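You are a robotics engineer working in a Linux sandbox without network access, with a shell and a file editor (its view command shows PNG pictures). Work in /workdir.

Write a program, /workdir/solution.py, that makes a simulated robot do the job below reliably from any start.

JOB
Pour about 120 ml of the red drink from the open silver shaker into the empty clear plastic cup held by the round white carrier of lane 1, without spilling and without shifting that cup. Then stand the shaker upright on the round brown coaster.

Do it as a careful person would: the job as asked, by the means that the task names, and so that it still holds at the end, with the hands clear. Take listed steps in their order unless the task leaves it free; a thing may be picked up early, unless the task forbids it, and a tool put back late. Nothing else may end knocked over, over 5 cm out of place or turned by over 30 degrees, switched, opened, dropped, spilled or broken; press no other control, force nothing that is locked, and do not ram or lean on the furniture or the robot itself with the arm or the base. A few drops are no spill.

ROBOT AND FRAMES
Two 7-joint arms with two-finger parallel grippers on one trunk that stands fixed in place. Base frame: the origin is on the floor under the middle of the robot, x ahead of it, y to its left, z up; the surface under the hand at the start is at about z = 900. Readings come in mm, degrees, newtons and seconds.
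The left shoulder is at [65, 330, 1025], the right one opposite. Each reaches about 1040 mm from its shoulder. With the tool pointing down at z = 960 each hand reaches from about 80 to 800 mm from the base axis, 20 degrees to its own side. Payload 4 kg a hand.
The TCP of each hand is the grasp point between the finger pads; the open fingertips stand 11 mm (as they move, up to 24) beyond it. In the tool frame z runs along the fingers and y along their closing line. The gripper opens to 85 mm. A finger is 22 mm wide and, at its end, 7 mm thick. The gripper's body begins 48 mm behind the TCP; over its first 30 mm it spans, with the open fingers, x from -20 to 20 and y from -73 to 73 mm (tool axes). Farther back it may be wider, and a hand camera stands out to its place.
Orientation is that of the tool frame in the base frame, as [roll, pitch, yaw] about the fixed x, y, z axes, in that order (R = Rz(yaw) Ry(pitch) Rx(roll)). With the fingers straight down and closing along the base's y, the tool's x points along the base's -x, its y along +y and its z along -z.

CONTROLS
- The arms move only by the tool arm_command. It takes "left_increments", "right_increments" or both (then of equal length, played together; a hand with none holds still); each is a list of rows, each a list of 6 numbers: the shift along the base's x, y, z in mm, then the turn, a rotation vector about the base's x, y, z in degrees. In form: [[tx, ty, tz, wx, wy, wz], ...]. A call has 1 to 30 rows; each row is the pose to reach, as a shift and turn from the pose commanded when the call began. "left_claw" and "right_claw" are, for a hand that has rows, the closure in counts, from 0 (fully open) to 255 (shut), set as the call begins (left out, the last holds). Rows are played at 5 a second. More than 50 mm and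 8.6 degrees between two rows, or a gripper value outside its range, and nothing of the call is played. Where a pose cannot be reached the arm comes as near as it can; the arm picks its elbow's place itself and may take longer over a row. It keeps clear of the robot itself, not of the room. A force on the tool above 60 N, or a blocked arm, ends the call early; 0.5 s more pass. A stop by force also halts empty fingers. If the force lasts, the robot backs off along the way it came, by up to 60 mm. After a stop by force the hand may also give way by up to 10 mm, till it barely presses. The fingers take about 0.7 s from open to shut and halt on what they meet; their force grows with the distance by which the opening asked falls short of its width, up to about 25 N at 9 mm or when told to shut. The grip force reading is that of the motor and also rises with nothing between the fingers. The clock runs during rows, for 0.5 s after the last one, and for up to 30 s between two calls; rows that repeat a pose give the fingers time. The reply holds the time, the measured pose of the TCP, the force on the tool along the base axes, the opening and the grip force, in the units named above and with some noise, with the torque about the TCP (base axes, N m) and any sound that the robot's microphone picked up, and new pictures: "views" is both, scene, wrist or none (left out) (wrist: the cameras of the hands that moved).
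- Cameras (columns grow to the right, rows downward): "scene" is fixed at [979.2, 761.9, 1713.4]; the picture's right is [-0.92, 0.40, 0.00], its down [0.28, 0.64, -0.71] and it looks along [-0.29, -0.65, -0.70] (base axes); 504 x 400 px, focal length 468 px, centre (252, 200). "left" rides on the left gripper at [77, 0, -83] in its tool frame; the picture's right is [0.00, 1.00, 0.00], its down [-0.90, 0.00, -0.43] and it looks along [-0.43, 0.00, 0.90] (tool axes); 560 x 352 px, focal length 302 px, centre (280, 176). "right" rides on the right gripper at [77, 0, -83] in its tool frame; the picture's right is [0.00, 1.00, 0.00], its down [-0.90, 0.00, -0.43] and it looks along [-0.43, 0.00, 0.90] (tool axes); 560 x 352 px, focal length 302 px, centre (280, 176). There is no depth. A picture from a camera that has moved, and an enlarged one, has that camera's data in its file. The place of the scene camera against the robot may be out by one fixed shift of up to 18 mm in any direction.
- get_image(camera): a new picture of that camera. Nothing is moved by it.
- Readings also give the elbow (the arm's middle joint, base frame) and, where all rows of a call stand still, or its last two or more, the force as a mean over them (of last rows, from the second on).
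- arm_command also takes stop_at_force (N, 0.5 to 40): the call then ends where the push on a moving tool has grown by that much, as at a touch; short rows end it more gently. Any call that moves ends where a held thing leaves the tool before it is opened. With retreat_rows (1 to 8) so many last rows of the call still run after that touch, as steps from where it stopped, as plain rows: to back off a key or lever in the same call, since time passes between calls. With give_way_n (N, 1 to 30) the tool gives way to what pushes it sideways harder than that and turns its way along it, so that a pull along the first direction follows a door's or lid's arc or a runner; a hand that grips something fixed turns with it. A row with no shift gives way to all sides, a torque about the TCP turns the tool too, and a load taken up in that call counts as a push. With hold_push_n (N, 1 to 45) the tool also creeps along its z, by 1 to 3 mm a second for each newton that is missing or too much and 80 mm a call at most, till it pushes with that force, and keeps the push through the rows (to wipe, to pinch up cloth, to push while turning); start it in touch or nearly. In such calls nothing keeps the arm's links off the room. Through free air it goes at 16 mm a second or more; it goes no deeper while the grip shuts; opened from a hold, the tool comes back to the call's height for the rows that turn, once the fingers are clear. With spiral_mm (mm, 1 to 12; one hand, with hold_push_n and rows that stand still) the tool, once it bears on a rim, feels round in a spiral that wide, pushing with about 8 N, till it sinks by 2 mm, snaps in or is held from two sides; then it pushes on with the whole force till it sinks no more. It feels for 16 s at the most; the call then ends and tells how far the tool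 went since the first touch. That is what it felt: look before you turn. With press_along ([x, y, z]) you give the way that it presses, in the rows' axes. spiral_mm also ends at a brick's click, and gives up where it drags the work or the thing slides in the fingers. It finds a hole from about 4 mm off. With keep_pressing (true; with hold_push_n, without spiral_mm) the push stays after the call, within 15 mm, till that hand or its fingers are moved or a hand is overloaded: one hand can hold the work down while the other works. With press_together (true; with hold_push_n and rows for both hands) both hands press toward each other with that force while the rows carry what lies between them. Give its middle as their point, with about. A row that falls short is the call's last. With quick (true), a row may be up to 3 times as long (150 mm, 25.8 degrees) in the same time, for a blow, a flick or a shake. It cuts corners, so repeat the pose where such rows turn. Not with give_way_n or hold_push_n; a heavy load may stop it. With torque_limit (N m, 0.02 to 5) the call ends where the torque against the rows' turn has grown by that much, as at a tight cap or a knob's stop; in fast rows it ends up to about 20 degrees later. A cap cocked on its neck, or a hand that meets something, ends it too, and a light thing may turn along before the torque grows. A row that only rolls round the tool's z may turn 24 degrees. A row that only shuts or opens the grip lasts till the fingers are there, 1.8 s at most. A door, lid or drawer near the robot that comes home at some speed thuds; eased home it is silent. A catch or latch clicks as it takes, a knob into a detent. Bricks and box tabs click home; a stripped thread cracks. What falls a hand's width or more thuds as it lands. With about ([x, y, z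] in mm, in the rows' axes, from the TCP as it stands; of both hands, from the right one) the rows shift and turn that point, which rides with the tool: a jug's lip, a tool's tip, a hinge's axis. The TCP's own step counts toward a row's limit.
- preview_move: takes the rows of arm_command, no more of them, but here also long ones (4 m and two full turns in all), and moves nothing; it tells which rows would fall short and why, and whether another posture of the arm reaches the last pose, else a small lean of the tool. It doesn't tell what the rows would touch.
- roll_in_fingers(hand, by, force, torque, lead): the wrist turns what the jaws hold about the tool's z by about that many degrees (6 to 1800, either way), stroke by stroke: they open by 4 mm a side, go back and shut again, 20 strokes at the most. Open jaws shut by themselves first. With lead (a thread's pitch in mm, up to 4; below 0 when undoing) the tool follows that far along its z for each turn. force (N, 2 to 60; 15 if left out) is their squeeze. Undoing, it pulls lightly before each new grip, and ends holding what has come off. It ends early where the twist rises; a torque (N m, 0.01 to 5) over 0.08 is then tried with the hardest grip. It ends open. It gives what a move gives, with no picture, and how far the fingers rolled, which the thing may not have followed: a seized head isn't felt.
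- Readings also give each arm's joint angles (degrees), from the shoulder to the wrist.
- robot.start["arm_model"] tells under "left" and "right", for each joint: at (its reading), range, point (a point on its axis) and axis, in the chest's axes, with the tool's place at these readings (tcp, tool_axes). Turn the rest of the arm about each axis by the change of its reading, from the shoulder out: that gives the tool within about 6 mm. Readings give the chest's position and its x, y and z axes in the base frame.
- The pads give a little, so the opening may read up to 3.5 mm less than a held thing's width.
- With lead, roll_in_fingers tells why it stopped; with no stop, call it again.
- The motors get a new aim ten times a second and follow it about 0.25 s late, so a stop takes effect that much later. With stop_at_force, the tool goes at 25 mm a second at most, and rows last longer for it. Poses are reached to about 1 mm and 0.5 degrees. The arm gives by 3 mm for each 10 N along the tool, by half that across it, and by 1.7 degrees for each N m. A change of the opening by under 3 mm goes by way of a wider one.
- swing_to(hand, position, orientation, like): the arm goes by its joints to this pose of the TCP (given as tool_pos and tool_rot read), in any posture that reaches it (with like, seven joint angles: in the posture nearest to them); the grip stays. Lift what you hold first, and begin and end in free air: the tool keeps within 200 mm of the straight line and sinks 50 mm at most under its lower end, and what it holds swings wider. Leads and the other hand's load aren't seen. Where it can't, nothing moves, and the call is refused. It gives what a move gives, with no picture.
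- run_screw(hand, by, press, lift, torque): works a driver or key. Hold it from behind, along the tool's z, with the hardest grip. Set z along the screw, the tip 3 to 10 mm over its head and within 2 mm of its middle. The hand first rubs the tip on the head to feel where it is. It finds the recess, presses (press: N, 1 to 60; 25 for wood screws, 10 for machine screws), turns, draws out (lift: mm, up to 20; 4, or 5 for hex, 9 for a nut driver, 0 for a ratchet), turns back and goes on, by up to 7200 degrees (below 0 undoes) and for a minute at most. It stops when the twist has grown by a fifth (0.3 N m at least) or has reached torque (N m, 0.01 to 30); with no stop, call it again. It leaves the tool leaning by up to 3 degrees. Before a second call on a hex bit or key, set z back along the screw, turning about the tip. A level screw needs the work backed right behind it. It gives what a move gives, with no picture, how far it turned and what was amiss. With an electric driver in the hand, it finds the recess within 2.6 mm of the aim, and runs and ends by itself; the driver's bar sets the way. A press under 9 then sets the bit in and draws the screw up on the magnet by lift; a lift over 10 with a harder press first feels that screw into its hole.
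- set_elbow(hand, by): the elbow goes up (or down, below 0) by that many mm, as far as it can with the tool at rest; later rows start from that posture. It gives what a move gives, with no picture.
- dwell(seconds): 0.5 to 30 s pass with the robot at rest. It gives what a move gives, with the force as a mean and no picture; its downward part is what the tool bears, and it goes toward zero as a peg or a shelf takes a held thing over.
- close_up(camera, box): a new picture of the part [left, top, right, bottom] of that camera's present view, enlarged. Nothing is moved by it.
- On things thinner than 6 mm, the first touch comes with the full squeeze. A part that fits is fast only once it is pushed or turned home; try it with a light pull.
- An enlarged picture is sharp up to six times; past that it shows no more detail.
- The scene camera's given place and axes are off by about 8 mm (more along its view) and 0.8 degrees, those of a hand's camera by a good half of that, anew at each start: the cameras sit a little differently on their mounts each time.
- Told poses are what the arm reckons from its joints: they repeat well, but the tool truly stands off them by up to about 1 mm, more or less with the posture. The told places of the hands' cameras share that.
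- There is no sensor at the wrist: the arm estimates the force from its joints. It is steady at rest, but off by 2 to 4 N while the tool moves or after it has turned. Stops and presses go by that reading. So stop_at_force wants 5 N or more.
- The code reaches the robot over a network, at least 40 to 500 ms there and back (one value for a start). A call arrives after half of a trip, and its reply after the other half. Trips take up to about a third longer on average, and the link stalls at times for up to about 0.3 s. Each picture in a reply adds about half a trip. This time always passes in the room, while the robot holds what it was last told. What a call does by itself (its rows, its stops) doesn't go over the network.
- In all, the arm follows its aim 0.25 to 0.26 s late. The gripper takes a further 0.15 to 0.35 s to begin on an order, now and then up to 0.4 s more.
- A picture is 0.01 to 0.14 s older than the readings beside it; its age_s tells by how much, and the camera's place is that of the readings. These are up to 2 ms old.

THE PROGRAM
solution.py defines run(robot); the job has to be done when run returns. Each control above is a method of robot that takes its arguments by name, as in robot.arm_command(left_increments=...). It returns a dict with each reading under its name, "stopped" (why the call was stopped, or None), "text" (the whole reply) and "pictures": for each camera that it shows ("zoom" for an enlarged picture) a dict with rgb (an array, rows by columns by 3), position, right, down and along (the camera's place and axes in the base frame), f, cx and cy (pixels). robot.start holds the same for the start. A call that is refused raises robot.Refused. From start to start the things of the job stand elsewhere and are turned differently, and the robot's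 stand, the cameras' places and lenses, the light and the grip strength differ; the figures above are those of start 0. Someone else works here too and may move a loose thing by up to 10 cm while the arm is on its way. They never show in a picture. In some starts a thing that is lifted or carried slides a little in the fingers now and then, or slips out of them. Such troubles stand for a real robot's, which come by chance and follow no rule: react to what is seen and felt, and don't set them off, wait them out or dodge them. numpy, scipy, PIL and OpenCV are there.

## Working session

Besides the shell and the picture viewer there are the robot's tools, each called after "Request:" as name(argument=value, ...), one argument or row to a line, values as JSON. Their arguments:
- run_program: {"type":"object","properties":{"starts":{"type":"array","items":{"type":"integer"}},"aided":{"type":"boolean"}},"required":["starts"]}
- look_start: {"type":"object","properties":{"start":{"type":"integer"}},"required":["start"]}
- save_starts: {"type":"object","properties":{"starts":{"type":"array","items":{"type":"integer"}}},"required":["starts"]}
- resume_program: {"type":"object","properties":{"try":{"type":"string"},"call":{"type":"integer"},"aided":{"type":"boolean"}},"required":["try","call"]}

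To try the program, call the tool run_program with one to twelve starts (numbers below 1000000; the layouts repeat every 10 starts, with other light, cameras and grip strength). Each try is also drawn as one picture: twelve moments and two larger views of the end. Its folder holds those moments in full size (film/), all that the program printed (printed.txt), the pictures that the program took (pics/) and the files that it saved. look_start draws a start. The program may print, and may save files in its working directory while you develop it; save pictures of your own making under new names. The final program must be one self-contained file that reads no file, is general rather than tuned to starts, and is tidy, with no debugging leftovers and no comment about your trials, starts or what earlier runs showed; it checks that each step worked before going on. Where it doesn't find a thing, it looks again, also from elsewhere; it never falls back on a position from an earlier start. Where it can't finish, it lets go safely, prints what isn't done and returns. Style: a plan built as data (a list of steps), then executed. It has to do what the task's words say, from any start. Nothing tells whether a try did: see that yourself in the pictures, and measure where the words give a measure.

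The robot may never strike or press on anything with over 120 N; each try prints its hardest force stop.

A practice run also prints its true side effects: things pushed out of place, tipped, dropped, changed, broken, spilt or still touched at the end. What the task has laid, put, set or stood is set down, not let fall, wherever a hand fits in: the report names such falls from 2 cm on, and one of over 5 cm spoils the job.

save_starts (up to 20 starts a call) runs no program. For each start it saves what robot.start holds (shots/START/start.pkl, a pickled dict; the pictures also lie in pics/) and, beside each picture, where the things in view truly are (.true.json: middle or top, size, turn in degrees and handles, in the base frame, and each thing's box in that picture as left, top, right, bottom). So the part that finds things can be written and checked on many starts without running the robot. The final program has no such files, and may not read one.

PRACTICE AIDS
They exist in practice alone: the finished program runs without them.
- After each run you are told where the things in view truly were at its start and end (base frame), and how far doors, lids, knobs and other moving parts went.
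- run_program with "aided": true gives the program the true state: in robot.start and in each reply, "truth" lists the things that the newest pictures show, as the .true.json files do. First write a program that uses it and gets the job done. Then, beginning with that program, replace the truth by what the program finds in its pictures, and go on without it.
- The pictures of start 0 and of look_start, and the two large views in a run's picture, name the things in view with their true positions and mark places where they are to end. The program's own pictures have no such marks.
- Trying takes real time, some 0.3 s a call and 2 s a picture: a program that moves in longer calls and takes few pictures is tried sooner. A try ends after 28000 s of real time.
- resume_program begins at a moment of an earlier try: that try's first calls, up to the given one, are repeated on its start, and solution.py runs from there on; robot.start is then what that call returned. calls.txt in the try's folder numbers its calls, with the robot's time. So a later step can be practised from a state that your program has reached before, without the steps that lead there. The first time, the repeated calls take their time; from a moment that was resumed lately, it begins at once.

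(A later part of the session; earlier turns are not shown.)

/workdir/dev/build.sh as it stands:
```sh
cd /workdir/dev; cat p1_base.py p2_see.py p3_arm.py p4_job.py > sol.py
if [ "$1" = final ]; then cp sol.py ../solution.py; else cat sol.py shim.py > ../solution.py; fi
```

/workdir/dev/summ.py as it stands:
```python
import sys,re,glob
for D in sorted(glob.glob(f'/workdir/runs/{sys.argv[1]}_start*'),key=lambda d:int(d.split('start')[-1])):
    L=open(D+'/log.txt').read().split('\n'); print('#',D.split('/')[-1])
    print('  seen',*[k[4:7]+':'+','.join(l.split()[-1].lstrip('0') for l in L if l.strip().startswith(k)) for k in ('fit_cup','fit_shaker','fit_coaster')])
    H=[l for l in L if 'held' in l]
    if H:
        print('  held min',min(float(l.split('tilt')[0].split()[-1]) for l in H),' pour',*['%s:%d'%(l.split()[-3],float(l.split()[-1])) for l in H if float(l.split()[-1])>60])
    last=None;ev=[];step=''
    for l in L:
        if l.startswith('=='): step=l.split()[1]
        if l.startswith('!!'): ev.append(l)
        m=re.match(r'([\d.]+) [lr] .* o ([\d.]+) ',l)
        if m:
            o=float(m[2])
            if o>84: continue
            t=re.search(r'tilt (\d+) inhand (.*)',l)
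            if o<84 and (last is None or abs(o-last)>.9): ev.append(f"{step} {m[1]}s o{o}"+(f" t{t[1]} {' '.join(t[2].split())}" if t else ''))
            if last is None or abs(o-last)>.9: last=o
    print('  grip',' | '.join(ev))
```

Request:
run_program(
  starts=[100,101,102,103,104,105,106,107,108,109],
  aided=false,
)

```text
start 100: the program ran to its end; ended at 612 s after 375 calls; force stops 0; side effects: none; picture: runs/014_start100/film.png
truly, at the start (base frame, mm): steel shaker middle [775.0, 391.0, 979.0], turned -124.0 degrees; plastic cup middle [940.0, -74.0, 937.0], turned -28.0 degrees; coaster middle [1067.0, 258.0, 903.0], turned -115.0 degrees; first lane key middle [245.0, -68.0, 904.0], slid to -0.0 (shut 0.0, open 3.0); second lane key middle [245.0, -337.0, 904.0], slid to -0.0 (shut 0.0, open 3.0)
truly, at the end (base frame, mm): steel shaker middle [1060.0, 259.0, 985.0], turned -65.0 degrees; plastic cup middle [940.0, -74.0, 937.0], turned -28.0 degrees; coaster middle [1055.0, 262.0, 903.0], turned -114.0 degrees; second cup carrier middle [910.0, -325.0, 868.0], slid to 0.0 (shut 0.0, open 609.0); first cup carrier middle [940.0, -74.0, 868.0], slid to 0.0 (shut 0.0, open 641.0)
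truly, parts that move: first lane key slides from 0 (shut) to 3 (open) mm: -0 at the start, -0 to -0 on the way, -0 at the end; second lane key slides from 0 (shut) to 3 (open) mm: -0 at the start, -0 to -0 on the way, -0 at the end; second cup carrier slides from 0 (shut) to 609 (open) mm: 0 at the start, 0 to 0 on the way, 0 at the end; first cup carrier slides from 0 (shut) to 641 (open) mm: 0 at the start, 0 to 0 on the way, 0 at the end; third cup carrier slides from 0 (shut) to 591 (open) mm: 0 at the start, 0 to 0 on the way, 0 at the end
Could not bring it to the cup: the shaker has slid down in the fingers
Could not take the shaker: the shaker has slid down in the fingers
Could not stand it on the coaster: the left arm stopped short: out of reach
Could not stand it on the coaster: the left arm stopped short: out of reach
Could not stand it on the coaster: the left arm stopped short: out of reach
Could not stand it on the coaster: the left arm stopped short: out of reach
Could not stand it on the coaster: the left arm stopped short: out of reach
Could not stand it on the coaster: the left arm stopped short: out of reach
Could not stand it on the coaster: the left arm stopped short: out of reach
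The cup holds about 120 ml.
Not done: standing the shaker on the coaster.

start 101: the program ran to its end; ended at 219 s after 130 calls; force stops 0; side effects: none; picture: runs/014_start101/film.png
truly, at the start (base frame, mm): steel shaker middle [587.0, 188.0, 979.0], turned -83.0 degrees; plastic cup middle [940.0, -124.0, 937.0], turned -28.0 degrees; coaster middle [730.0, 179.0, 903.0], turned 34.0 degrees; first lane key middle [245.0, -118.0, 904.0], slid to -0.0 (shut 0.0, open 3.0); cup of red drink middle [525.0, 457.0, 941.0], turned -70.0 degrees
truly, at the end (base frame, mm): steel shaker middle [729.0, 179.0, 985.0], turned -92.0 degrees; plastic cup middle [940.0, -124.0, 937.0], turned -28.0 degrees; coaster middle [731.0, 179.0, 903.0], turned 34.0 degrees; cup of red drink middle [525.0, 457.0, 941.0], turned -70.0 degrees
truly, parts that move: first lane key slides from 0 (shut) to 3 (open) mm: -0 at the start, -0 to -0 on the way, -0 at the end; second cup carrier slides from 0 (shut) to 609 (open) mm: 0 at the start, 0 to 0 on the way, 0 at the end; first cup carrier slides from 0 (shut) to 641 (open) mm: 0 at the start, 0 to 0 on the way, 0 at the end
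The cup holds about 120 ml.
The shaker stands on the coaster.

start 102: the program ran to its end; ended at 215 s after 113 calls; force stops 0; side effects: none; picture: runs/014_start102/film.png
truly, at the start (base frame, mm): steel shaker middle [697.0, 113.0, 979.0], turned -160.0 degrees; plastic cup middle [940.0, -124.0, 937.0], turned -28.0 degrees; coaster middle [874.0, 91.0, 903.0], turned -144.0 degrees; first lane key middle [245.0, -118.0, 904.0], slid to -0.0 (shut 0.0, open 3.0); second lane key middle [245.0, -387.0, 904.0], slid to -0.0 (shut 0.0, open 3.0); cup of red drink middle [525.0, 442.0, 941.0], turned -70.0 degrees
truly, at the end (base frame, mm): steel shaker middle [874.0, 92.0, 985.0], turned -173.0 degrees; plastic cup middle [940.0, -124.0, 937.0], turned -28.0 degrees; coaster middle [874.0, 91.0, 903.0], turned -144.0 degrees; first cup carrier middle [940.0, -124.0, 868.0], slid to 0.0 (shut 0.0, open 641.0); cup of red drink middle [525.0, 442.0, 941.0], turned -70.0 degrees
truly, parts that move: first lane key slides from 0 (shut) to 3 (open) mm: -0 at the start, -0 to -0 on the way, -0 at the end; second lane key slides from 0 (shut) to 3 (open) mm: -0 at the start, -0 to -0 on the way, -0 at the end; second cup carrier slides from 0 (shut) to 609 (open) mm: 0 at the start, 0 to 0 on the way, 0 at the end; first cup carrier slides from 0 (shut) to 641 (open) mm: 0 at the start, 0 to 0 on the way, 0 at the end; third cup carrier slides from 0 (shut) to 591 (open) mm: 0 at the start, 0 to 0 on the way, 0 at the end
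The cup holds about 119 ml.
The shaker stands on the coaster.

start 103: the program ran to its end; ended at 200 s after 122 calls; force stops 0; side effects: none; picture: runs/014_start103/film.png
truly, at the start (base frame, mm): steel shaker middle [492.0, 303.0, 979.0], turned 156.0 degrees; plastic cup middle [940.0, -124.0, 937.0], turned -28.0 degrees; coaster middle [739.0, 269.0, 903.0], turned 178.0 degrees; first lane key middle [245.0, -118.0, 904.0], slid to -0.0 (shut 0.0, open 3.0); second lane key middle [245.0, -387.0, 904.0], slid to -0.0 (shut 0.0, open 3.0)
truly, at the end (base frame, mm): steel shaker middle [742.0, 269.0, 985.0], turned 142.0 degrees; plastic cup middle [940.0, -124.0, 937.0], turned -28.0 degrees; coaster middle [739.0, 269.0, 903.0], turned 178.0 degrees
truly, parts that move: first lane key slides from 0 (shut) to 3 (open) mm: -0 at the start, -0 to -0 on the way, -0 at the end; second lane key slides from 0 (shut) to 3 (open) mm: -0 at the start, -0 to -0 on the way, -0 at the end; second cup carrier slides from 0 (shut) to 609 (open) mm: 0 at the start, 0 to 0 on the way, 0 at the end; first cup carrier slides from 0 (shut) to 641 (open) mm: 0 at the start, 0 to 0 on the way, 0 at the end; third cup carrier slides from 0 (shut) to 591 (open) mm: 0 at the start, 0 to 0 on the way, 0 at the end
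The cup holds about 124 ml.
The shaker stands on the coaster.

start 104: the program ran to its end; ended at 184 s after 115 calls; force stops 0; side effects: none; picture: runs/014_start104/film.png
truly, at the start (base frame, mm): steel shaker middle [581.0, 158.0, 979.0], turned -19.0 degrees; plastic cup middle [940.0, -124.0, 937.0], turned -28.0 degrees; coaster middle [718.0, 84.0, 903.0], turned -66.0 degrees; first lane key middle [245.0, -118.0, 904.0], slid to -0.0 (shut 0.0, open 3.0); second lane key middle [245.0, -387.0, 904.0], slid to -0.0 (shut 0.0, open 3.0); cup of red drink middle [525.0, 463.0, 941.0], turned -70.0 degrees
truly, at the end (base frame, mm): steel shaker middle [722.0, 85.0, 985.0], turned -21.0 degrees; plastic cup middle [940.0, -124.0, 937.0], turned -28.0 degrees; coaster middle [718.0, 84.0, 903.0], turned -66.0 degrees
truly, parts that move: first lane key slides from 0 (shut) to 3 (open) mm: -0 at the start, -0 to -0 on the way, -0 at the end; second lane key slides from 0 (shut) to 3 (open) mm: -0 at the start, -0 to -0 on the way, -0 at the end; second cup carrier slides from 0 (shut) to 609 (open) mm: 0 at the start, 0 to 0 on the way, 0 at the end; first cup carrier slides from 0 (shut) to 641 (open) mm: 0 at the start, 0 to 0 on the way, 0 at the end; third cup carrier slides from 0 (shut) to 591 (open) mm: 0 at the start, 0 to 0 on the way, 0 at the end
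The cup holds about 120 ml.
The shaker stands on the coaster.

start 105: the program ran to its end; ended at 192 s after 126 calls; force stops 0; side effects: none; picture: runs/014_start105/film.png
truly, at the start (base frame, mm): steel shaker middle [625.0, 271.0, 979.0], turned 84.0 degrees; plastic cup middle [940.0, -124.0, 937.0], turned -28.0 degrees; coaster middle [425.0, 222.0, 903.0], turned -67.0 degrees; first lane key middle [245.0, -118.0, 904.0], slid to -0.0 (shut 0.0, open 3.0); second lane key middle [245.0, -387.0, 904.0], slid to -0.0 (shut 0.0, open 3.0); cup of red drink middle [409.0, 555.0, 941.0], turned -70.0 degrees
truly, at the end (base frame, mm): steel shaker middle [426.0, 224.0, 985.0], turned 104.0 degrees; plastic cup middle [940.0, -124.0, 937.0], turned -28.0 degrees; coaster middle [425.0, 222.0, 903.0], turned -67.0 degrees; cup of red drink middle [409.0, 555.0, 941.0], turned -70.0 degrees; first lane key middle [245.0, -118.0, 904.0], slid to -0.0 (shut 0.0, open 3.0)
truly, parts that move: first lane key slides from 0 (shut) to 3 (open) mm: -0 at the start, -0 to -0 on the way, -0 at the end; second lane key slides from 0 (shut) to 3 (open) mm: -0 at the start, -0 to -0 on the way, -0 at the end; second cup carrier slides from 0 (shut) to 609 (open) mm: 0 at the start, 0 to 0 on the way, 0 at the end; first cup carrier slides from 0 (shut) to 641 (open) mm: 0 at the start, 0 to 0 on the way, 0 at the end; third cup carrier slides from 0 (shut) to 591 (open) mm: 0 at the start, 0 to 0 on the way, 0 at the end
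The cup holds about 120 ml.
The shaker stands on the coaster.

start 106: the program ran to its end; ended at 195 s after 123 calls; force stops 0; side effects: none; picture: runs/014_start106/film.png
truly, at the start (base frame, mm): steel shaker middle [612.0, 184.0, 979.0], turned -5.0 degrees; plastic cup middle [940.0, -74.0, 937.0], turned -28.0 degrees; coaster middle [813.0, 157.0, 903.0], turned -19.0 degrees; first lane key middle [245.0, -68.0, 904.0], slid to -0.0 (shut 0.0, open 3.0); cup of red drink middle [525.0, 533.0, 941.0], turned -70.0 degrees; second lane key middle [245.0, -337.0, 904.0], slid to -0.0 (shut 0.0, open 3.0)
truly, at the end (base frame, mm): steel shaker middle [814.0, 154.0, 985.0], turned -18.0 degrees; plastic cup middle [940.0, -74.0, 937.0], turned -28.0 degrees; coaster middle [814.0, 157.0, 903.0], turned -19.0 degrees; cup of red drink middle [525.0, 533.0, 941.0], turned -70.0 degrees; first cup carrier middle [940.0, -74.0, 868.0], slid to 0.0 (shut 0.0, open 641.0)
truly, parts that move: first lane key slides from 0 (shut) to 3 (open) mm: -0 at the start, -0 to -0 on the way, -0 at the end; second lane key slides from 0 (shut) to 3 (open) mm: -0 at the start, -0 to -0 on the way, -0 at the end; second cup carrier slides from 0 (shut) to 609 (open) mm: 0 at the start, 0 to 0 on the way, 0 at the end; first cup carrier slides from 0 (shut) to 641 (open) mm: 0 at the start, 0 to 0 on the way, 0 at the end; third cup carrier slides from 0 (shut) to 591 (open) mm: 0 at the start, 0 to 0 on the way, 0 at the end
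The cup holds about 120 ml.
The shaker stands on the coaster.

start 107: the program ran to its end; ended at 251 s after 147 calls; force stops 0; side effects: none; picture: runs/014_start107/film.png
truly, at the start (base frame, mm): steel shaker middle [573.0, 375.0, 979.0], turned -81.0 degrees; plastic cup middle [940.0, -124.0, 937.0], turned -28.0 degrees; coaster middle [888.0, 223.0, 903.0], turned -69.0 degrees
truly, at the end (base frame, mm): steel shaker middle [894.0, 222.0, 985.0], turned -86.0 degrees; plastic cup middle [940.0, -124.0, 937.0], turned -28.0 degrees; coaster middle [888.0, 223.0, 903.0], turned -69.0 degrees; cup of red drink middle [696.0, 555.0, 941.0], turned -70.0 degrees; first cup carrier middle [940.0, -124.0, 868.0], slid to 0.0 (shut 0.0, open 641.0)
truly, parts that move: second cup carrier slides from 0 (shut) to 609 (open) mm: 0 at the start, 0 to 0 on the way, 0 at the end; first cup carrier slides from 0 (shut) to 641 (open) mm: 0 at the start, 0 to 0 on the way, 0 at the end; third cup carrier slides from 0 (shut) to 591 (open) mm: 0 at the start, 0 to 0 on the way, 0 at the end
The cup holds about 119 ml.
The shaker stands on the coaster.

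start 108: the program ran to its end; ended at 225 s after 139 calls; force stops 0; side effects: none; picture: runs/014_start108/film.png
truly, at the start (base frame, mm): steel shaker middle [689.0, 297.0, 979.0], turned 176.0 degrees; plastic cup middle [990.0, -74.0, 937.0], turned -28.0 degrees; coaster middle [819.0, 362.0, 903.0], turned 135.0 degrees; first lane key middle [295.0, -68.0, 904.0], slid to -0.0 (shut 0.0, open 3.0); second lane key middle [295.0, -337.0, 904.0], slid to -0.0 (shut 0.0, open 3.0)
truly, at the end (base frame, mm): steel shaker middle [820.0, 363.0, 985.0], turned -135.0 degrees; plastic cup middle [990.0, -74.0, 937.0], turned -28.0 degrees; coaster middle [818.0, 362.0, 903.0], turned 135.0 degrees; cup of red drink middle [575.0, 674.0, 941.0], turned -70.0 degrees; second lane key middle [295.0, -337.0, 904.0], slid to -0.0 (shut 0.0, open 3.0); shaker lid middle [900.0, 700.0, 930.0], turned -90.0 degrees
truly, parts that move: first lane key slides from 0 (shut) to 3 (open) mm: -0 at the start, -0 to -0 on the way, -0 at the end; second lane key slides from 0 (shut) to 3 (open) mm: -0 at the start, -0 to -0 on the way, -0 at the end; second cup carrier slides from 0 (shut) to 609 (open) mm: 0 at the start, 0 to 0 on the way, 0 at the end; first cup carrier slides from 0 (shut) to 641 (open) mm: 0 at the start, 0 to 0 on the way, 0 at the end; third cup carrier slides from 0 (shut) to 591 (open) mm: 0 at the start, 0 to 0 on the way, 0 at the end
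The cup holds about 119 ml.
The shaker stands on the coaster.

start 109: the program ran to its end; ended at 1018 s after 447 calls; force stops 0; side effects: none; picture: runs/014_start109/film.png
truly, at the start (base frame, mm): steel shaker middle [576.0, 326.0, 979.0], turned -145.0 degrees; plastic cup middle [990.0, -124.0, 937.0], turned -28.0 degrees; coaster middle [760.0, 135.0, 903.0], turned 43.0 degrees; first lane key middle [295.0, -118.0, 904.0], slid to -0.0 (shut 0.0, open 3.0); cup of red drink middle [538.0, 555.0, 941.0], turned -70.0 degrees; second lane key middle [295.0, -387.0, 904.0], slid to -0.0 (shut 0.0, open 3.0)
truly, at the end (base frame, mm): steel shaker middle [672.0, 101.0, 979.0], turned -171.0 degrees; plastic cup middle [990.0, -124.0, 937.0], turned -28.0 degrees; coaster middle [760.0, 135.0, 903.0], turned 43.0 degrees; cup of red drink middle [538.0, 555.0, 941.0], turned -70.0 degrees; first lane key middle [295.0, -118.0, 904.0], slid to -0.0 (shut 0.0, open 3.0)
truly, parts that move: first lane key slides from 0 (shut) to 3 (open) mm: -0 at the start, -0 to -0 on the way, -0 at the end; second lane key slides from 0 (shut) to 3 (open) mm: -0 at the start, -0 to -0 on the way, -0 at the end; second cup carrier slides from 0 (shut) to 609 (open) mm: 0 at the start, 0 to 0 on the way, 0 at the end; first cup carrier slides from 0 (shut) to 641 (open) mm: 0 at the start, 0 to 0 on the way, 0 at the end; third cup carrier slides from 0 (shut) to 591 (open) mm: 0 at the start, 0 to 0 on the way, 0 at the end
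Could not bring it to the cup: the shaker has slid down in the fingers
Could not watch the cup: there is no room for the camera beside the cup
Could not bring it to the cup: the shaker has slid down in the fingers
Could not watch the cup: there is no room for the camera beside the cup
Could not watch the cup: there is no room for the camera beside the cup
Could not stand the shaker down: the shaker has slid down in the fingers
Could not watch the cup: there is no room for the camera beside the cup
Could not watch the cup: there is no room for the camera beside the cup
Could not watch the cup: there is no room for the camera beside the cup
Could not stand the shaker down: the shaker has slid down in the fingers
Could not take the shaker: the shaker has slid down in the fingers
The cup holds about 0 ml.
Not done: pouring 120 ml into the cup.
Not done: standing the shaker on the coaster.
```

```bash
cd /workdir/dev; sh build.sh final; python3 summ.py 014
```

```text
# 014_start100
  seen cup:.65,.03,.58,.14,.76 sha:.19,.1,1.0,.94,.99,.71,.19,1.0,.99,.93,.78,.19,.18,.99,.96,.86,.67,.19,.57,.21,.29,.49,.38,.94,.94,.96,.75,.19,.21,.57,.31,.17,.19,.19,.53,.38,.93,.96,.9,.71,.18,.18,.58,.29,.15,.18,.15,.49,.4,.93,.96,.92,.72,.18,.1,.6,.29,.17,.18,.19,.51,.36,.93,.97,.89,.61,.15,.6,.19,.29,.18,.21,.51,.38,.93,.99,.9,.65,.18,.58,.28,.12,.51,.39,.93,.99,.9,.69 coa:.78,.64,.88,.68,.83,.65,.71,.71,.72,.71,.72,.71
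  held min 0.81  pour 71.0:67 72.0:83 72.3:94 72.5:99 72.9:101 73.3:108 73.4:119 44.0:120
  grip take 65.9s o71.7 | bring 69.8s o75.5 | !! Trouble('the shaker has slid down in the fingers') | take 116.8s o72.4 | take 119.2s o75.5 | !! Trouble('the shaker has slid down in the fingers') | take 171.7s o72.8 | pour 223.9s o71.1 | stand 251.0s o70.0 | !! Trouble('the left arm stopped short: out of reach') | stand 312.6s o71.1 | !! Trouble('the left arm stopped short: out of reach') | !! Trouble('the left arm stopped short: out of reach') | !! Trouble('the left arm stopped short: out of reach') | !! Trouble('the left arm stopped short: out of reach') | !! Trouble('the left arm stopped short: out of reach') | !! Trouble('the left arm stopped short: out of reach')
# 014_start101
  seen cup:.6,.26,.49,.15,.76 sha:1.0,1.0,.85,.71,.99 coa:.71,1.0,.53,.71
  held min 0.92  pour 50.0:63 58.1:63 70.3:63 71.3:79 71.9:86 72.7:97 72.9:108 73.0:112 44.0:120
  grip take 75.7s o70.7 | pour 176.8s o69.2
# 014_start102
  seen cup:.6,.28,.49,.21,.85 sha:.79,1.0,.86,.82,.96 coa:1.0,.57,.6,.74
  held min 0.85  pour 70.0:67 71.0:88 71.2:90 72.1:99 72.4:112 44.0:118
  grip take 79.2s o72.3
# 014_start103
  seen cup:.61,.28,.54,.19,.9 sha:1.0,1.0,.9,.88,.96 coa:1.0,.61,.51,.71
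  held min 0.88  pour 70.0:67 70.3:75 71.3:90 71.5:92 72.2:97 72.6:108 72.7:118 44.0:124
  grip take 72.4s o71.5
# 014_start104
  seen cup:.61,.54,.14,.75 sha:1.0,1.0,.78,.76,1.0 coa:.75,1.0,.57,.72
  held min 0.86  pour 70.0:67 71.8:85 71.9:95 72.1:104 72.2:105 72.5:112 44.0:120
  grip take 72.9s o71.3
# 014_start105
  seen cup:.6,.12,.25,.08,.5,.14,.21,.06,.83 sha:1.0,1.0,.89,.86,.99 coa:1.0,.51,.6,.68
  held min 0.85  pour 71.0:69 71.1:81 71.6:91 71.8:93 72.6:104 72.7:115 44.0:120
  grip take 59.8s o72.9 | lean 104.9s o71.8
# 014_start106
  seen cup:.62,.07,.57,.53,.29,.25,.15,.81 sha:1.0,1.0,.86,.82,.94 coa:1.0,1.0,.58,.72
  held min 0.78  pour 71.0:73 71.1:90 71.3:94 71.9:102 72.0:108 72.1:109 72.2:116 44.0:120
  grip take 69.5s o71.6
# 014_start107
  seen cup:.61,.11,.12,.12,.49,.17,.07,.14,.75 sha:1.0,.99,.92,.9,.99,.81,.65,.82 coa:1.0,.78,.71,.72
  held min 0.83  pour 72.0:84 72.1:97 72.2:100 72.7:103 73.0:105 73.2:111 44.0:119
  grip take 68.6s o72.4 | bring 79.0s o71.0 | pour 155.9s o70.0 | pour 164.6s o68.9 | stand 223.9s o72.8 | stand 232.3s o71.8 | stand 234.3s o70.0
# 014_start108
  seen cup:.67,.6,.83 sha:1.0,1.0,.94,.89,.92,.86,.83,.82 coa:.96,.53,.71,.69
  held min 0.85  pour 71.0:72 72.1:90 72.2:102 72.3:109 72.4:112 44.0:118
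  grip take 68.0s o71.5
# 014_start109
  seen cup:.65,.1,.57,.1,.21,.15,.65,.12,.46,.58,.21,.18,.65,.46,.11,.58,.1,.12,.11,.67,.07,.43,.58,.21,.06,.12,.65,.14,.49,.6,.29,.14,.64,.12,.58,.31,.11,.17,.64,.1,.4,.58,.28,.14 sha:1.0,1.0,.9,.89,1.0,1.0,.97,.86,1.0,1.0,.92,.9,1.0,1.0,.92,.92,1.0,1.0,.92,.92,1.0,1.0,.82,.85,.94,.99,.85,.85,.99,1.0,1.0,.9,1.0,1.0,.83,.83 coa:1.0,1.0,1.0,1.0,1.0,.85,1.0,.67,1.0,.85,.74,.82,1.0,1.0,1.0,.85,.49,.88,1.0
  grip take 74.9s o72.0 | bring 80.8s o75.6 | !! Trouble('the shaker has slid down in the fingers') | take 140.4s o71.6 | !! Trouble('there is no room for the camera beside the cup') | bring 280.2s o75.6 | !! Trouble('the shaker has slid down in the fingers') | take 339.5s o71.2 | !! Trouble('there is no room for the camera beside the cup') | watch 383.1s o72.4 | take 476.3s o70.9 | !! Trouble('there is no room for the camera beside the cup') | watch 514.2s o72.4 | watch 528.4s o73.5 | take 613.7s o71.6 | !! Trouble('there is no room for the camera beside the cup') | !! Trouble('there is no room for the camera beside the cup') | !! Trouble('there is no room for the camera beside the cup') | watch 926.8s o73.9 | take 1006.3s o71.6 | take 1008.9s o75.6 | !! Trouble('the shaker has slid down in the fingers')
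```

```bash
cd /workdir/dev && wc -l p*.py && cat p4_job.py
```

```text
  188 p1_base.py
  214 p2_see.py
  170 p3_arm.py
  520 p4_job.py
 1092 total


# ---------------------------------------------------------------- the job

WORK_AREA = (250, 1250, -250, 750)
LANES_AREA = (650, 1250, -450, 250)
# Views of the left hand's camera (eye, heading, dip): those always taken, and those for a second look.
SURVEY_VIEWS = [((420, 150, 1430), 0, 80), ((600, 300, 1400), 0, 65), ((420, 520, 1430), 0, 80)]
FURTHER_VIEWS = [((560, 560, 1380), 25, 65), ((560, 50, 1380), -25, 65)]
# Places of a wrist from which its hand's camera overlooks the counter, clear of the other arm.
LOOKOUTS = {"right": [(440, -440, 1190), (480, -260, 1170), (560, -540, 1180), (500, -280, 1330)],
            "left": [(380, 580, 1470), (320, 380, 1540), (520, 560, 1450)]}

GRIP_HEIGHT, GRIP_PITCH = 64.0, 10.0
SETTLED_WIDTH = 71.2  # the fingers' opening there, once the pads have given
CARRY_LIFT, STRETCH = 24.0, 55.0
APPROACH = [(105, 200), (105, 70), (55, 60)]  # stops on the way to the grip: back, up
STAND_OFF, STAND_BACK = 160.0, 50.0  # from the cup to the shaker, where it begins to tilt
READY_TILT, LAST_TILT = 44.0, 92.0
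# How far the lip is past the cup's middle at each tilt: a slow stream curls back under the lip.
LIP_TILTS, LIP_PAST = (READY_TILT, 60.0), (-15.0, 7.0)
LIP_GAP = 10.0  # between the shaker's wall and the cup's rim
CENTRED = 18.0  # the shaker's whole foot is then on the coaster
ML_PER_DEGREE = 13.5
RUN_ON_S = 2.0  # the flow lasts this long after tilting stops
CUT_OFF_ML = WANTED_ML - 9.0  # the rest follows while the shaker tilts back


def middle_of(area):
    return np.array([np.mean(area[:2]), np.mean(area[2:]), CUP_RIM_Z])


class Job:
    """What is known of the scene, and the steps that act on it."""

    def __init__(self, robot):
        self.robot = robot
        self.left, self.right = self.arms = Arm(robot, "left"), Arm(robot, "right")
        self.hand, self.helper = self.arms  # the arm that handles the shaker, and the other
        self.mounts = {"scene": np.zeros(6)}
        self.cup = self.shaker = self.coaster = self.clutter = self.empty_wall = self.watch_view = None
        self.grip_width = None  # while the shaker is held
        self.mouth = self.axis = None  # of the held shaker, in the tool frame
        self.pourer = self.pour_heading = None
        self.aside = None  # from the cup towards the pouring hand
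        self.tilt = 0.0
        self.poured, self.pour_done, self.stood = 0.0, False, False

    def other(self, arm):
        return self.right if arm is self.left else self.left

    # ------------------------------------------------------------ looking

    def look(self, camera):
        data = self.robot.get_image(camera=camera)["pictures"][camera]
        if camera not in self.mounts and (mount := measure_mount(data)) is not None:
            self.mounts[camera] = mount
        return Picture(camera, data, self.mounts.get(camera, np.zeros(6)))

    def close_up(self, view, point, reach):
        """New, enlarged picture of what lies within `reach` of a point of a camera's present view."""
        half = view.size / 2 * np.clip(2 * reach * view.scale(point) / view.size[1], 1 / 6, 1)
        middle = np.clip(view.project(point), half, view.size - half)
        box = [int(round(edge)) for edge in (*(middle - half), *(middle + half))]
        data = self.robot.close_up(camera=view.camera, box=box)["pictures"]["zoom"]
        return Picture(view.camera, data, self.mounts.get(view.camera, np.zeros(6)))

    def sightings(self, view, spot, fit, area):
        """Spot likely places in a view and give those that a close-up confirms, one by one."""
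        for guess in spot(view, area):
            found = fit(self.close_up(view, guess, 75), guess)
            if found is not None:
                yield found

    def find(self, view, spot, fit, area):
        return next(self.sightings(view, spot, fit, area), None)

    @staticmethod
    def go_to_lookout(arm, target, number=0):
        wrist = np.array(LOOKOUTS[arm.side][number], float)
        dip = np.degrees(np.arctan2(wrist[2] - target[2], max(apart(wrist, target) - 230, 150)))
        rotation = facing(np.clip(heading_of(target - wrist), -75, 75), np.clip(dip - CAMERA_DIP, 5, 45))
        if np.linalg.norm(wrist + HAND * rotation[:, 2] - arm.pose.position) > 1:
            arm.swing(Pose(wrist + HAND * rotation[:, 2], rotation))

    def views_of(self, target, arm):
        """Views of a place from an arm's lookouts and from the scene camera, one by one."""
        for number in range(len(LOOKOUTS[arm.side])):
            self.go_to_lookout(arm, target, number)
            yield self.look(arm.side)
        yield self.look("scene")

    def find_cup(self):
        """A rim counts where two views put it at the same place. Lane 1 is the leftmost."""
        earlier = []
        for view in self.views_of(middle_of(LANES_AREA), self.right):
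            rims = list(self.sightings(view, spot_cup, fit_cup, LANES_AREA))
            cups = [(rim + other) / 2 for rim in rims for other in earlier if apart(rim, other) < 12]
            if cups:
                self.cup = max(cups, key=lambda cup: cup[1])
                return
            earlier += rims
        raise Trouble("no clear cup is to be seen in a carrier")

    def survey(self):
        """Find the shaker, the coaster and whatever else stands about."""
        self.go_to_lookout(self.right, middle_of(LANES_AREA))
        shaker = coaster = None
        views = []
        for place in [*SURVEY_VIEWS, *FURTHER_VIEWS, None]:
            if place in FURTHER_VIEWS and shaker is not None and coaster is not None:
                continue
            if place:
                self.left.swing(viewpoint(*place))
            views.append(self.look("left" if place else "scene"))
            if shaker is None:
                shaker = self.find(views[-1], spot_shaker, fit_shaker, WORK_AREA)
            if coaster is None:
                coaster = self.find(views[-1], spot_coaster, fit_coaster, WORK_AREA)
            if coaster is None and shaker is not None and self.pour_done:
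                coaster = self.find(views[-1], spot_coaster, fit_half_hidden_coaster, round_about(shaker, 90))
        if shaker is None or coaster is None:
            raise Trouble(f"no {'upright shaker' if shaker is None else 'coaster'} is to be seen")
        self.shaker, self.coaster = shaker, coaster
        self.align_scene_camera(views[-1])
        self.stood = self.pour_done and apart(shaker, coaster) < CENTRED
        self.clutter = Clutter(views, self.cup, [shaker, coaster])

    def align_scene_camera(self, view):
        """Shift the scene camera so that it sees the coaster where the hand's camera did."""
        seen = self.find(view, spot_coaster, fit_coaster, round_about(self.coaster, 55))
        if seen is not None:
            self.mounts["scene"] = self.mounts["scene"] + np.r_[(self.coaster - seen) @ view.axes, 0, 0, 0]
            view.eye = view.eye + self.coaster - seen

    # ------------------------------------------------------------ handling the shaker

    def easiest_grip(self, foot):
        """Pose of the hand round a shaker with its foot here, from the side that suits best."""
        grip = foot + GRIP_HEIGHT * UP
        straight = heading_of(grip - self.hand.shoulder)
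        poses = {off: Pose(grip, facing(straight + off, GRIP_PITCH)) for off in range(-84, 85, 4)}
        strain = {off: max(self.hand.strain(shifted(pose, *stop), self.clutter) for stop in [(0, 0), *APPROACH])
                  for off, pose in poses.items()}
        best = min(poses, key=lambda off: strain[off] + 0.002 * abs(off) + 0.001 * abs(straight + off))
        if strain[best] > 1.5:
            raise Trouble(f"the hand has no room at {np.round(foot)}")
        return poses[best]

    def approach(self, first):
        """Bring the open fingers round the shaker, looking at each stop. False if it has moved."""
        grip = self.easiest_grip(self.shaker - SHAKER_HEIGHT * UP)
        for number, stop in enumerate(APPROACH):
            (self.hand.swing if first and not number else self.hand.glide)(shifted(grip, *stop))
            view = self.look(self.hand.side)
            mouth = next((fit_shaker(view, guess) for guess in spot_shaker(view, round_about(self.shaker, 140))), None)
            if mouth is None or view.camera not in self.mounts:
                raise Trouble("the shaker is no longer where it was seen")
            moved, self.shaker = apart(mouth, self.shaker), mouth
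            if moved > (8 if number else 25):
                self.hand.glide(shifted(grip, *APPROACH[0]))
                return False
            grip = Pose(mouth - (SHAKER_HEIGHT - GRIP_HEIGHT) * UP, grip.rotation)
        self.hand.glide(grip, speed=50)
        return True

    def pick_up(self, arm):
        self.hand, self.helper = arm, self.other(arm)
        self.go_to_lookout(self.helper, self.coaster)
        if not any(self.approach(first=attempt == 0) for attempt in range(4)):
            raise Trouble("the shaker keeps moving")
        arm.set_fingers(255)
        if not 66 < arm.read("opening") < 77:
            raise Trouble(f"the fingers shut to {arm.read('opening')} mm, which is not the shaker's width")
        self.grip_width, self.stood = arm.read("opening"), False
        self.axis = arm.pose.rotation.T @ UP
        self.mouth = (SHAKER_HEIGHT - GRIP_HEIGHT) * self.axis
        arm.glide(shifted(arm.pose, up=CARRY_LIFT), speed=30)
        self.check_carried()

    def take_with(self, arm):
        """Get the shaker into this arm's hand; the other first stands it within reach if it must."""
        if self.grip_width is None and arm.reach(self.shaker) > max(STRONG_REACH, self.other(arm).reach(self.shaker)):
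            self.pick_up(self.other(arm))
        if self.grip_width is not None and self.hand is not arm:
            self.hover_over(self.common_ground())
            self.lower_till_standing(COUNTER_Z)
            self.release()
        if self.grip_width is None:
            self.pick_up(arm)

    def common_ground(self):
        """A free place on the counter beside the lanes that both arms reach with ease."""
        spots = places((550, 851, self.cup[1] + 200, self.cup[1] + 451), COUNTER_Z, 25).reshape(-1, 3)
        free = np.minimum(self.clutter.gap(spots), [apart(spot, self.coaster) for spot in spots])
        far = np.array([max(arm.reach(spot) for arm in self.arms) for spot in spots])
        near = np.array([min(arm.reach(spot) for arm in self.arms) for spot in spots])
        return spots[np.argmax(np.minimum(free, 220) - np.maximum(far, 850) + 0.3 * np.minimum(near, 680))]

    def check_grip(self):
        """The shaker tapers, so the fingers' opening tells how far it has slid along its axis."""
        width = self.hand.read("opening")
        if width < 60:
            self.shaker, self.grip_width = self.held_mouth(), None
            raise Trouble("the shaker has slipped out of the fingers")
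        unmoved = np.clip(width, min(self.grip_width, SETTLED_WIDTH), self.grip_width)
        slid = (unmoved - width) / (2 * np.tan(np.radians(SHAKER_FLARE_DEG)))
        if abs(slid) > 4:
            self.mouth, self.grip_width = self.mouth + slid * self.axis, width

    def check_carried(self):
        self.check_grip()
        if self.foot_height() < CARRY_LIFT - 12:
            raise Trouble("the shaker has slid down in the fingers")

    def check_fit_to_pour(self):
        """With the fingers too near the mouth they would brush the cup; too near the foot, lose the shaker."""
        self.check_grip()
        if not GRIP_HEIGHT - 30 < self.held_height() < GRIP_HEIGHT + 12:
            raise Trouble("the shaker has slid too far in the fingers")

    def carry(self, pose):
        """Carry the upright shaker round whatever is in the way, feeling the grip after each short stretch."""
        def path(bow):
            count = int(pieces(self.hand.pose, pose, STRETCH, 12) + abs(bow) / STRETCH) + 1
            return [pose_between(self.hand.pose, pose, (number + 1) / count, bow) for number in range(count)]

        def effort(bow):
            stops = [pose_between(self.hand.pose, pose, share, bow) for share in np.linspace(0, 1, 25)]
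            return 0.0003 * abs(bow) + np.mean([self.hand.strain(stop, self.clutter)
                                                + 0.005 * max(100 - apart(stop.position, self.coaster), 0)
                                                for stop in stops])

        stops = path(min(range(-180, 181, 30), key=effort))
        if min(self.hand.room(stop, self.clutter) for stop in stops) < -15:
            raise Trouble("there is no free way to carry the shaker")
        for stop in stops:
            over_slot = min(abs(end.position[1] - self.cup[1]) for end in (self.hand.pose, stop)) < 60
            self.hand.glide(stop, speed=55, **({"stop_at_force": 12} if over_slot else {}))
            self.check_carried()

    def hover_over(self, place):
        rotation = self.easiest_grip(place).rotation
        foot = rotation @ (self.mouth - SHAKER_HEIGHT * self.axis)
        self.carry(Pose(at_height(place, COUNTER_Z + CARRY_LIFT) - foot, rotation))

    def held_mouth(self):
        return self.hand.pose.position + self.hand.pose.rotation @ self.mouth

    def held_height(self):
        """How far above its foot the fingers hold the shaker."""
        return SHAKER_HEIGHT - self.mouth @ self.axis

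    def foot_height(self):
        return self.held_mouth()[2] - SHAKER_HEIGHT - COUNTER_Z

    def lower_till_standing(self, surface_z):
        """Lower the held shaker until the surface under it takes its weight."""
        hanging = self.hand.read("contact_force")[2]
        for drop in (max(COUNTER_Z + self.foot_height() - surface_z, 0) + 3, 4, 4, 4, 4):
            aim = shifted(self.hand.pose, up=-drop)
            self.hand.glide(aim, speed=12, may_touch=True, stop_at_force=7)
            held_up = self.hand.measured().position[2] - aim.position[2]
            if held_up > 1.5 and (held_up > 4 or self.hand.read("contact_force")[2] > hanging + 2):
                self.shaker = at_height(self.held_mouth(), surface_z + SHAKER_HEIGHT)
                return
        raise Trouble("the shaker found nothing to stand on")

    def release(self):
        """Open the hand and draw it back and up."""
        self.hand.set_fingers(0)
        self.grip_width = None
        grip = self.hand.pose
        if self.shaker is not None and grip.position[2] < COUNTER_Z + SHAKER_HEIGHT + 40:
            back = APPROACH[0][0] if apart(grip.position, self.shaker) < 70 else 0
            self.hand.glide(shifted(grip, back, 35), speed=60)
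            self.hand.glide(shifted(grip, back, APPROACH[0][1]))

    def stand_down(self):
        """Right the held shaker and stand it on the nearest counter that is free."""
        if self.tilt:
            self.leave_cup()
        if self.grip_width is None:
            return
        self.check_grip()
        place = self.held_mouth()
        if place[1] < self.cup[1] + 130 or CENTRED < apart(place, self.coaster) < COASTER_R + 40:
            self.hand.glide(shifted(self.hand.pose, up=CARRY_LIFT - self.foot_height()), speed=30)
            self.go_to_lookout(self.helper, self.coaster)
            self.hover_over(self.common_ground())
        self.lower_till_standing(COUNTER_Z)

    def let_go_safely(self):
        for _ in range(3):
            try:
                self.stand_down()
                break
            except Trouble as trouble:
                print(f"Could not stand the shaker down: {trouble}")
        self.release()

    # ------------------------------------------------------------ pouring

    def take_for_pouring(self):
        """Take the shaker with an arm that is strong enough over the cup, passing it as seldom as may be."""
        def drawbacks(arm):
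            passes = sum(arm.reach(thing) > STRONG_REACH for thing in (self.shaker, self.coaster))
            return max(arm.reach(self.cup) - 35, STRONG_REACH), passes, arm.reach(self.cup)

        self.pourer = self.pourer or min(self.arms, key=drawbacks)
        self.take_with(self.pourer)

    def bring_to_cup(self):
        self.pour_heading = heading_of(self.cup - self.hand.shoulder) + 18 * self.hand.outward
        self.aside = level(self.pour_heading + 90 * self.hand.outward)
        self.carry(self.beside_cup(0))

    def watch_cup(self):
        """Set the helper's camera where it will see the lip and the level, and measure the cup from there."""
        side = self.hand.outward
        heading = self.pour_heading + 63 * side
        pose = viewpoint(self.cup - 290 * level(heading) + 68 * UP, heading + 4 * side, 11, roll=90 * side)
        if self.helper.room(pose, self.clutter) < 0:
            raise Trouble("there is no room for the camera beside the cup")
        self.helper.swing(shifted(pose, up=110))
        self.helper.glide(pose)
        self.watch_view = self.look(self.helper.side)
        cup = fit_cup(self.close_up(self.watch_view, self.cup, 70), at_height(self.cup, CUP_RIM_Z), least_seen=0.6)
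        if cup is None:
            cup = self.find(self.watch_view, spot_cup, fit_cup, round_about(self.cup, 60))
        if cup is None or self.helper.side not in self.mounts:
            raise Trouble("the cup cannot be measured from close by")
        self.cup = cup

    def tilted(self, tilt):
        return turn(tilt * np.cross(self.aside, UP)) @ facing(self.pour_heading, GRIP_PITCH)

    def beside_cup(self, tilt):
        place = self.cup + STAND_OFF * self.aside - STAND_BACK * level(self.pour_heading)
        return Pose(at_height(place, COUNTER_Z + CARRY_LIFT + self.held_height() + tilt / 3), self.tilted(tilt))

    @staticmethod
    def lip_offset(rotation, mouth, axis):
        """From the tool to the lowest point of the shaker's rim."""
        axis = rotation @ axis
        return rotation @ mouth + SHAKER_RIM_R * unit(axis[2] * axis - UP)

    def over_cup(self, tilt):
        """Pose with the lip low over the cup, while the wall clears its rim and the hand the counter."""
        rotation, past = self.tilted(tilt), np.interp(tilt, LIP_TILTS, LIP_PAST)
        wall_drop = (CUP_RIM_R + CUP_BEAD / 2 + past) / np.tan(np.radians(min(tilt + SHAKER_FLARE_DEG, 90)))
        lip = self.cup - past * self.aside + (LIP_GAP + wall_drop) * UP
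        position = lip - self.lip_offset(rotation, self.mouth, self.axis)
        return Pose(at_height(position, max(position[2], COUNTER_Z + 97)), rotation)

    def tilt_to(self, tilt, pose_at, rate=15.0):
        begin, self.tilt = self.tilt, max(tilt, self.tilt)
        self.hand.follow([pose_at(begin + share * (tilt - begin)) for share in easing(5 * abs(tilt - begin) / rate)])
        self.tilt = tilt

    def track_mouth(self, picture):
        """See how the shaker sits in the fingers now. False if its mouth isn't seen."""
        position, rotation = self.hand.measured()
        seen = fit_held_mouth(picture, position + rotation @ self.mouth, rotation @ self.axis, rotation[:, 1])
        if seen is None:
            return False
        mouth, axis = rotation.T @ (seen[0] - position), rotation.T @ seen[1]
        if np.linalg.norm(self.lip_offset(rotation, mouth, axis) - self.lip_offset(rotation, self.mouth, self.axis)) > 3:
            self.mouth, self.axis = mouth, axis
        return True

    def lean_over_cup(self):
        self.hand.rest(0.5)
        self.check_fit_to_pour()
        self.tilt_to(READY_TILT, self.beside_cup)
        self.check_fit_to_pour()
        if not any(self.track_mouth(self.close_up(self.watch_view, self.held_mouth(), reach)) for reach in (75, 100)):
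            raise Trouble("the held shaker's mouth is not to be seen")
        self.hand.glide(self.over_cup(READY_TILT), speed=40)

    def measure_pour(self):
        """One picture for both the level in the cup and the place of the lip."""
        self.check_fit_to_pour()
        for _ in range(3):
            picture = self.close_up(self.watch_view, self.cup + 22 * UP + 10 * self.aside, 72)
            wall = cup_wall(picture, self.cup)
            if self.empty_wall is None:
                self.empty_wall = wall
            self.poured = drink_in_cup(wall, self.empty_wall)
            if self.track_mouth(picture):
                return
        raise Trouble("the shaker's lip is no longer to be seen over the cup")

    def tip_till_full(self):
        """Tilt in steps that shrink as the level nears the mark."""
        dry_level, clock = self.poured, self.hand.reading["clock"]
        flow = 0.0
        while self.poured < CUT_OFF_ML and self.tilt < LAST_TILT:
            missing = (WANTED_ML + CUT_OFF_ML) / 2 - self.poured - RUN_ON_S * flow
            flowing = self.poured > dry_level + 3
            step = np.clip(0.5 * missing / ML_PER_DEGREE, *((0.1, 1.0) if flowing else (0.5, 2.0)))
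            before, then = self.poured, clock
            self.tilt_to(self.tilt + step, self.over_cup)
            self.measure_pour()
            clock = self.hand.reading["clock"]
            flow = max(self.poured - before, 0) / (clock - then)

    def pour(self):
        self.measure_pour()
        for _ in range(3):
            self.tip_till_full()
            reached = self.tilt
            self.stop_flow()
            self.hand.rest(1.5)
            self.measure_pour()
            if self.poured > CUT_OFF_ML:
                self.pour_done = True
                self.leave_cup()
                return
            self.tilt_to(reached - 3, self.over_cup, rate=6)
        raise Trouble(f"only about {self.poured:.0f} ml came out of the shaker")

    def stop_flow(self):
        shares = np.sin(np.linspace(0, np.pi / 2, 13)[1:])
        self.hand.follow([self.over_cup(self.tilt + share * (READY_TILT - self.tilt)) for share in shares])
        self.tilt = READY_TILT

    def leave_cup(self):
        if self.tilt > READY_TILT:
            self.stop_flow()
        self.hand.glide(self.beside_cup(self.tilt), speed=50)
        self.tilt_to(0, self.beside_cup)

    # ------------------------------------------------------------ putting the shaker away

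    def take_for_coaster(self):
        """Keep the shaker in the same hand unless the coaster is too far for that arm."""
        self.go_to_lookout(self.helper, self.coaster)
        self.take_with(min((self.hand, self.helper), key=lambda arm: max(arm.reach(self.coaster), STRONG_REACH)))

    def coaster_has_moved(self):
        """Look for the coaster round the hovering shaker. One that no view shows lies under the hand."""
        def spot(view, area):
            return [*spot_coaster(view, area), self.coaster]

        for view in self.views_of(self.coaster, self.helper):
            seen = self.find(view, spot, fit_half_hidden_coaster, round_about(self.coaster, 160))
            if seen is not None:
                moved = apart(seen, self.coaster) > (25 if view.camera == "scene" else 10)
                if moved:
                    self.coaster = seen
                return moved
        return False

    def stand_on_coaster(self):
        """Carry the shaker over the coaster, see that it still lies there, and set the shaker down."""
        for _ in range(5):
            self.take_for_coaster()
            short = np.clip(self.hand.reach(self.coaster) - STRONG_REACH - 40, 0, CENTRED / 3)
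            self.hover_over(self.coaster - short * level(heading_of(self.coaster - self.hand.shoulder)))
            if not self.coaster_has_moved():
                self.lower_till_standing(self.coaster[2])
                self.release()
                return
        raise Trouble("the coaster keeps moving")

    def check_standing(self):
        """See that the shaker stands upright in the middle of the coaster."""
        area = round_about(self.coaster, 140)
        for view in self.views_of(self.coaster, self.helper):
            mouth = self.find(view, spot_shaker_on_coaster, fit_shaker, area)
            coaster = self.find(view, spot_coaster, fit_half_hidden_coaster, area)
            if mouth is not None and coaster is not None and apart(mouth, coaster) < CENTRED:
                self.stood = True
                return
        raise Trouble("the shaker is not seen to stand in the middle of the coaster")


Step = namedtuple("Step", "name action for_pouring back_to")

PLAN = [
    Step("find the cup", Job.find_cup, True, "find the cup"),
    Step("survey the counter", Job.survey, False, "survey the counter"),
    Step("take the shaker", Job.take_for_pouring, True, "survey the counter"),
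    Step("bring it to the cup", Job.bring_to_cup, True, "survey the counter"),
    Step("watch the cup", Job.watch_cup, True, "find the cup"),
    Step("lean it over the cup", Job.lean_over_cup, True, "survey the counter"),
    Step("pour", Job.pour, True, "survey the counter"),
    Step("stand it on the coaster", Job.stand_on_coaster, False, "survey the counter"),
    Step("check that it stands", Job.check_standing, False, "survey the counter"),
]
MOST_SETBACKS = 8


def execute(job, plan):
    """Do the steps in order. After one that fails, let go safely and go back to the step it names."""
    names = [step.name for step in plan]
    index = setbacks = 0
    while not job.stood and setbacks <= MOST_SETBACKS:
        step = plan[index]
        try:
            if not (step.for_pouring and job.pour_done):
                step.action(job)
            index += 1
        except (Trouble, job.robot.Refused) as trouble:
            print(f"Could not {step.name}: {trouble}")
            job.let_go_safely()
            index, setbacks = names.index(step.back_to), setbacks + 1


def run(robot):
    job = Job(robot)
    try:
        execute(job, PLAN)
    except (Trouble, robot.Refused) as trouble:
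        print(f"Could not clear the hand: {trouble}")
    print(f"The cup holds about {job.poured:.0f} ml.")
    if not job.pour_done:
        print(f"Not done: pouring {WANTED_ML:.0f} ml into the cup.")
    print("The shaker stands on the coaster." if job.stood else "Not done: standing the shaker on the coaster.")
```

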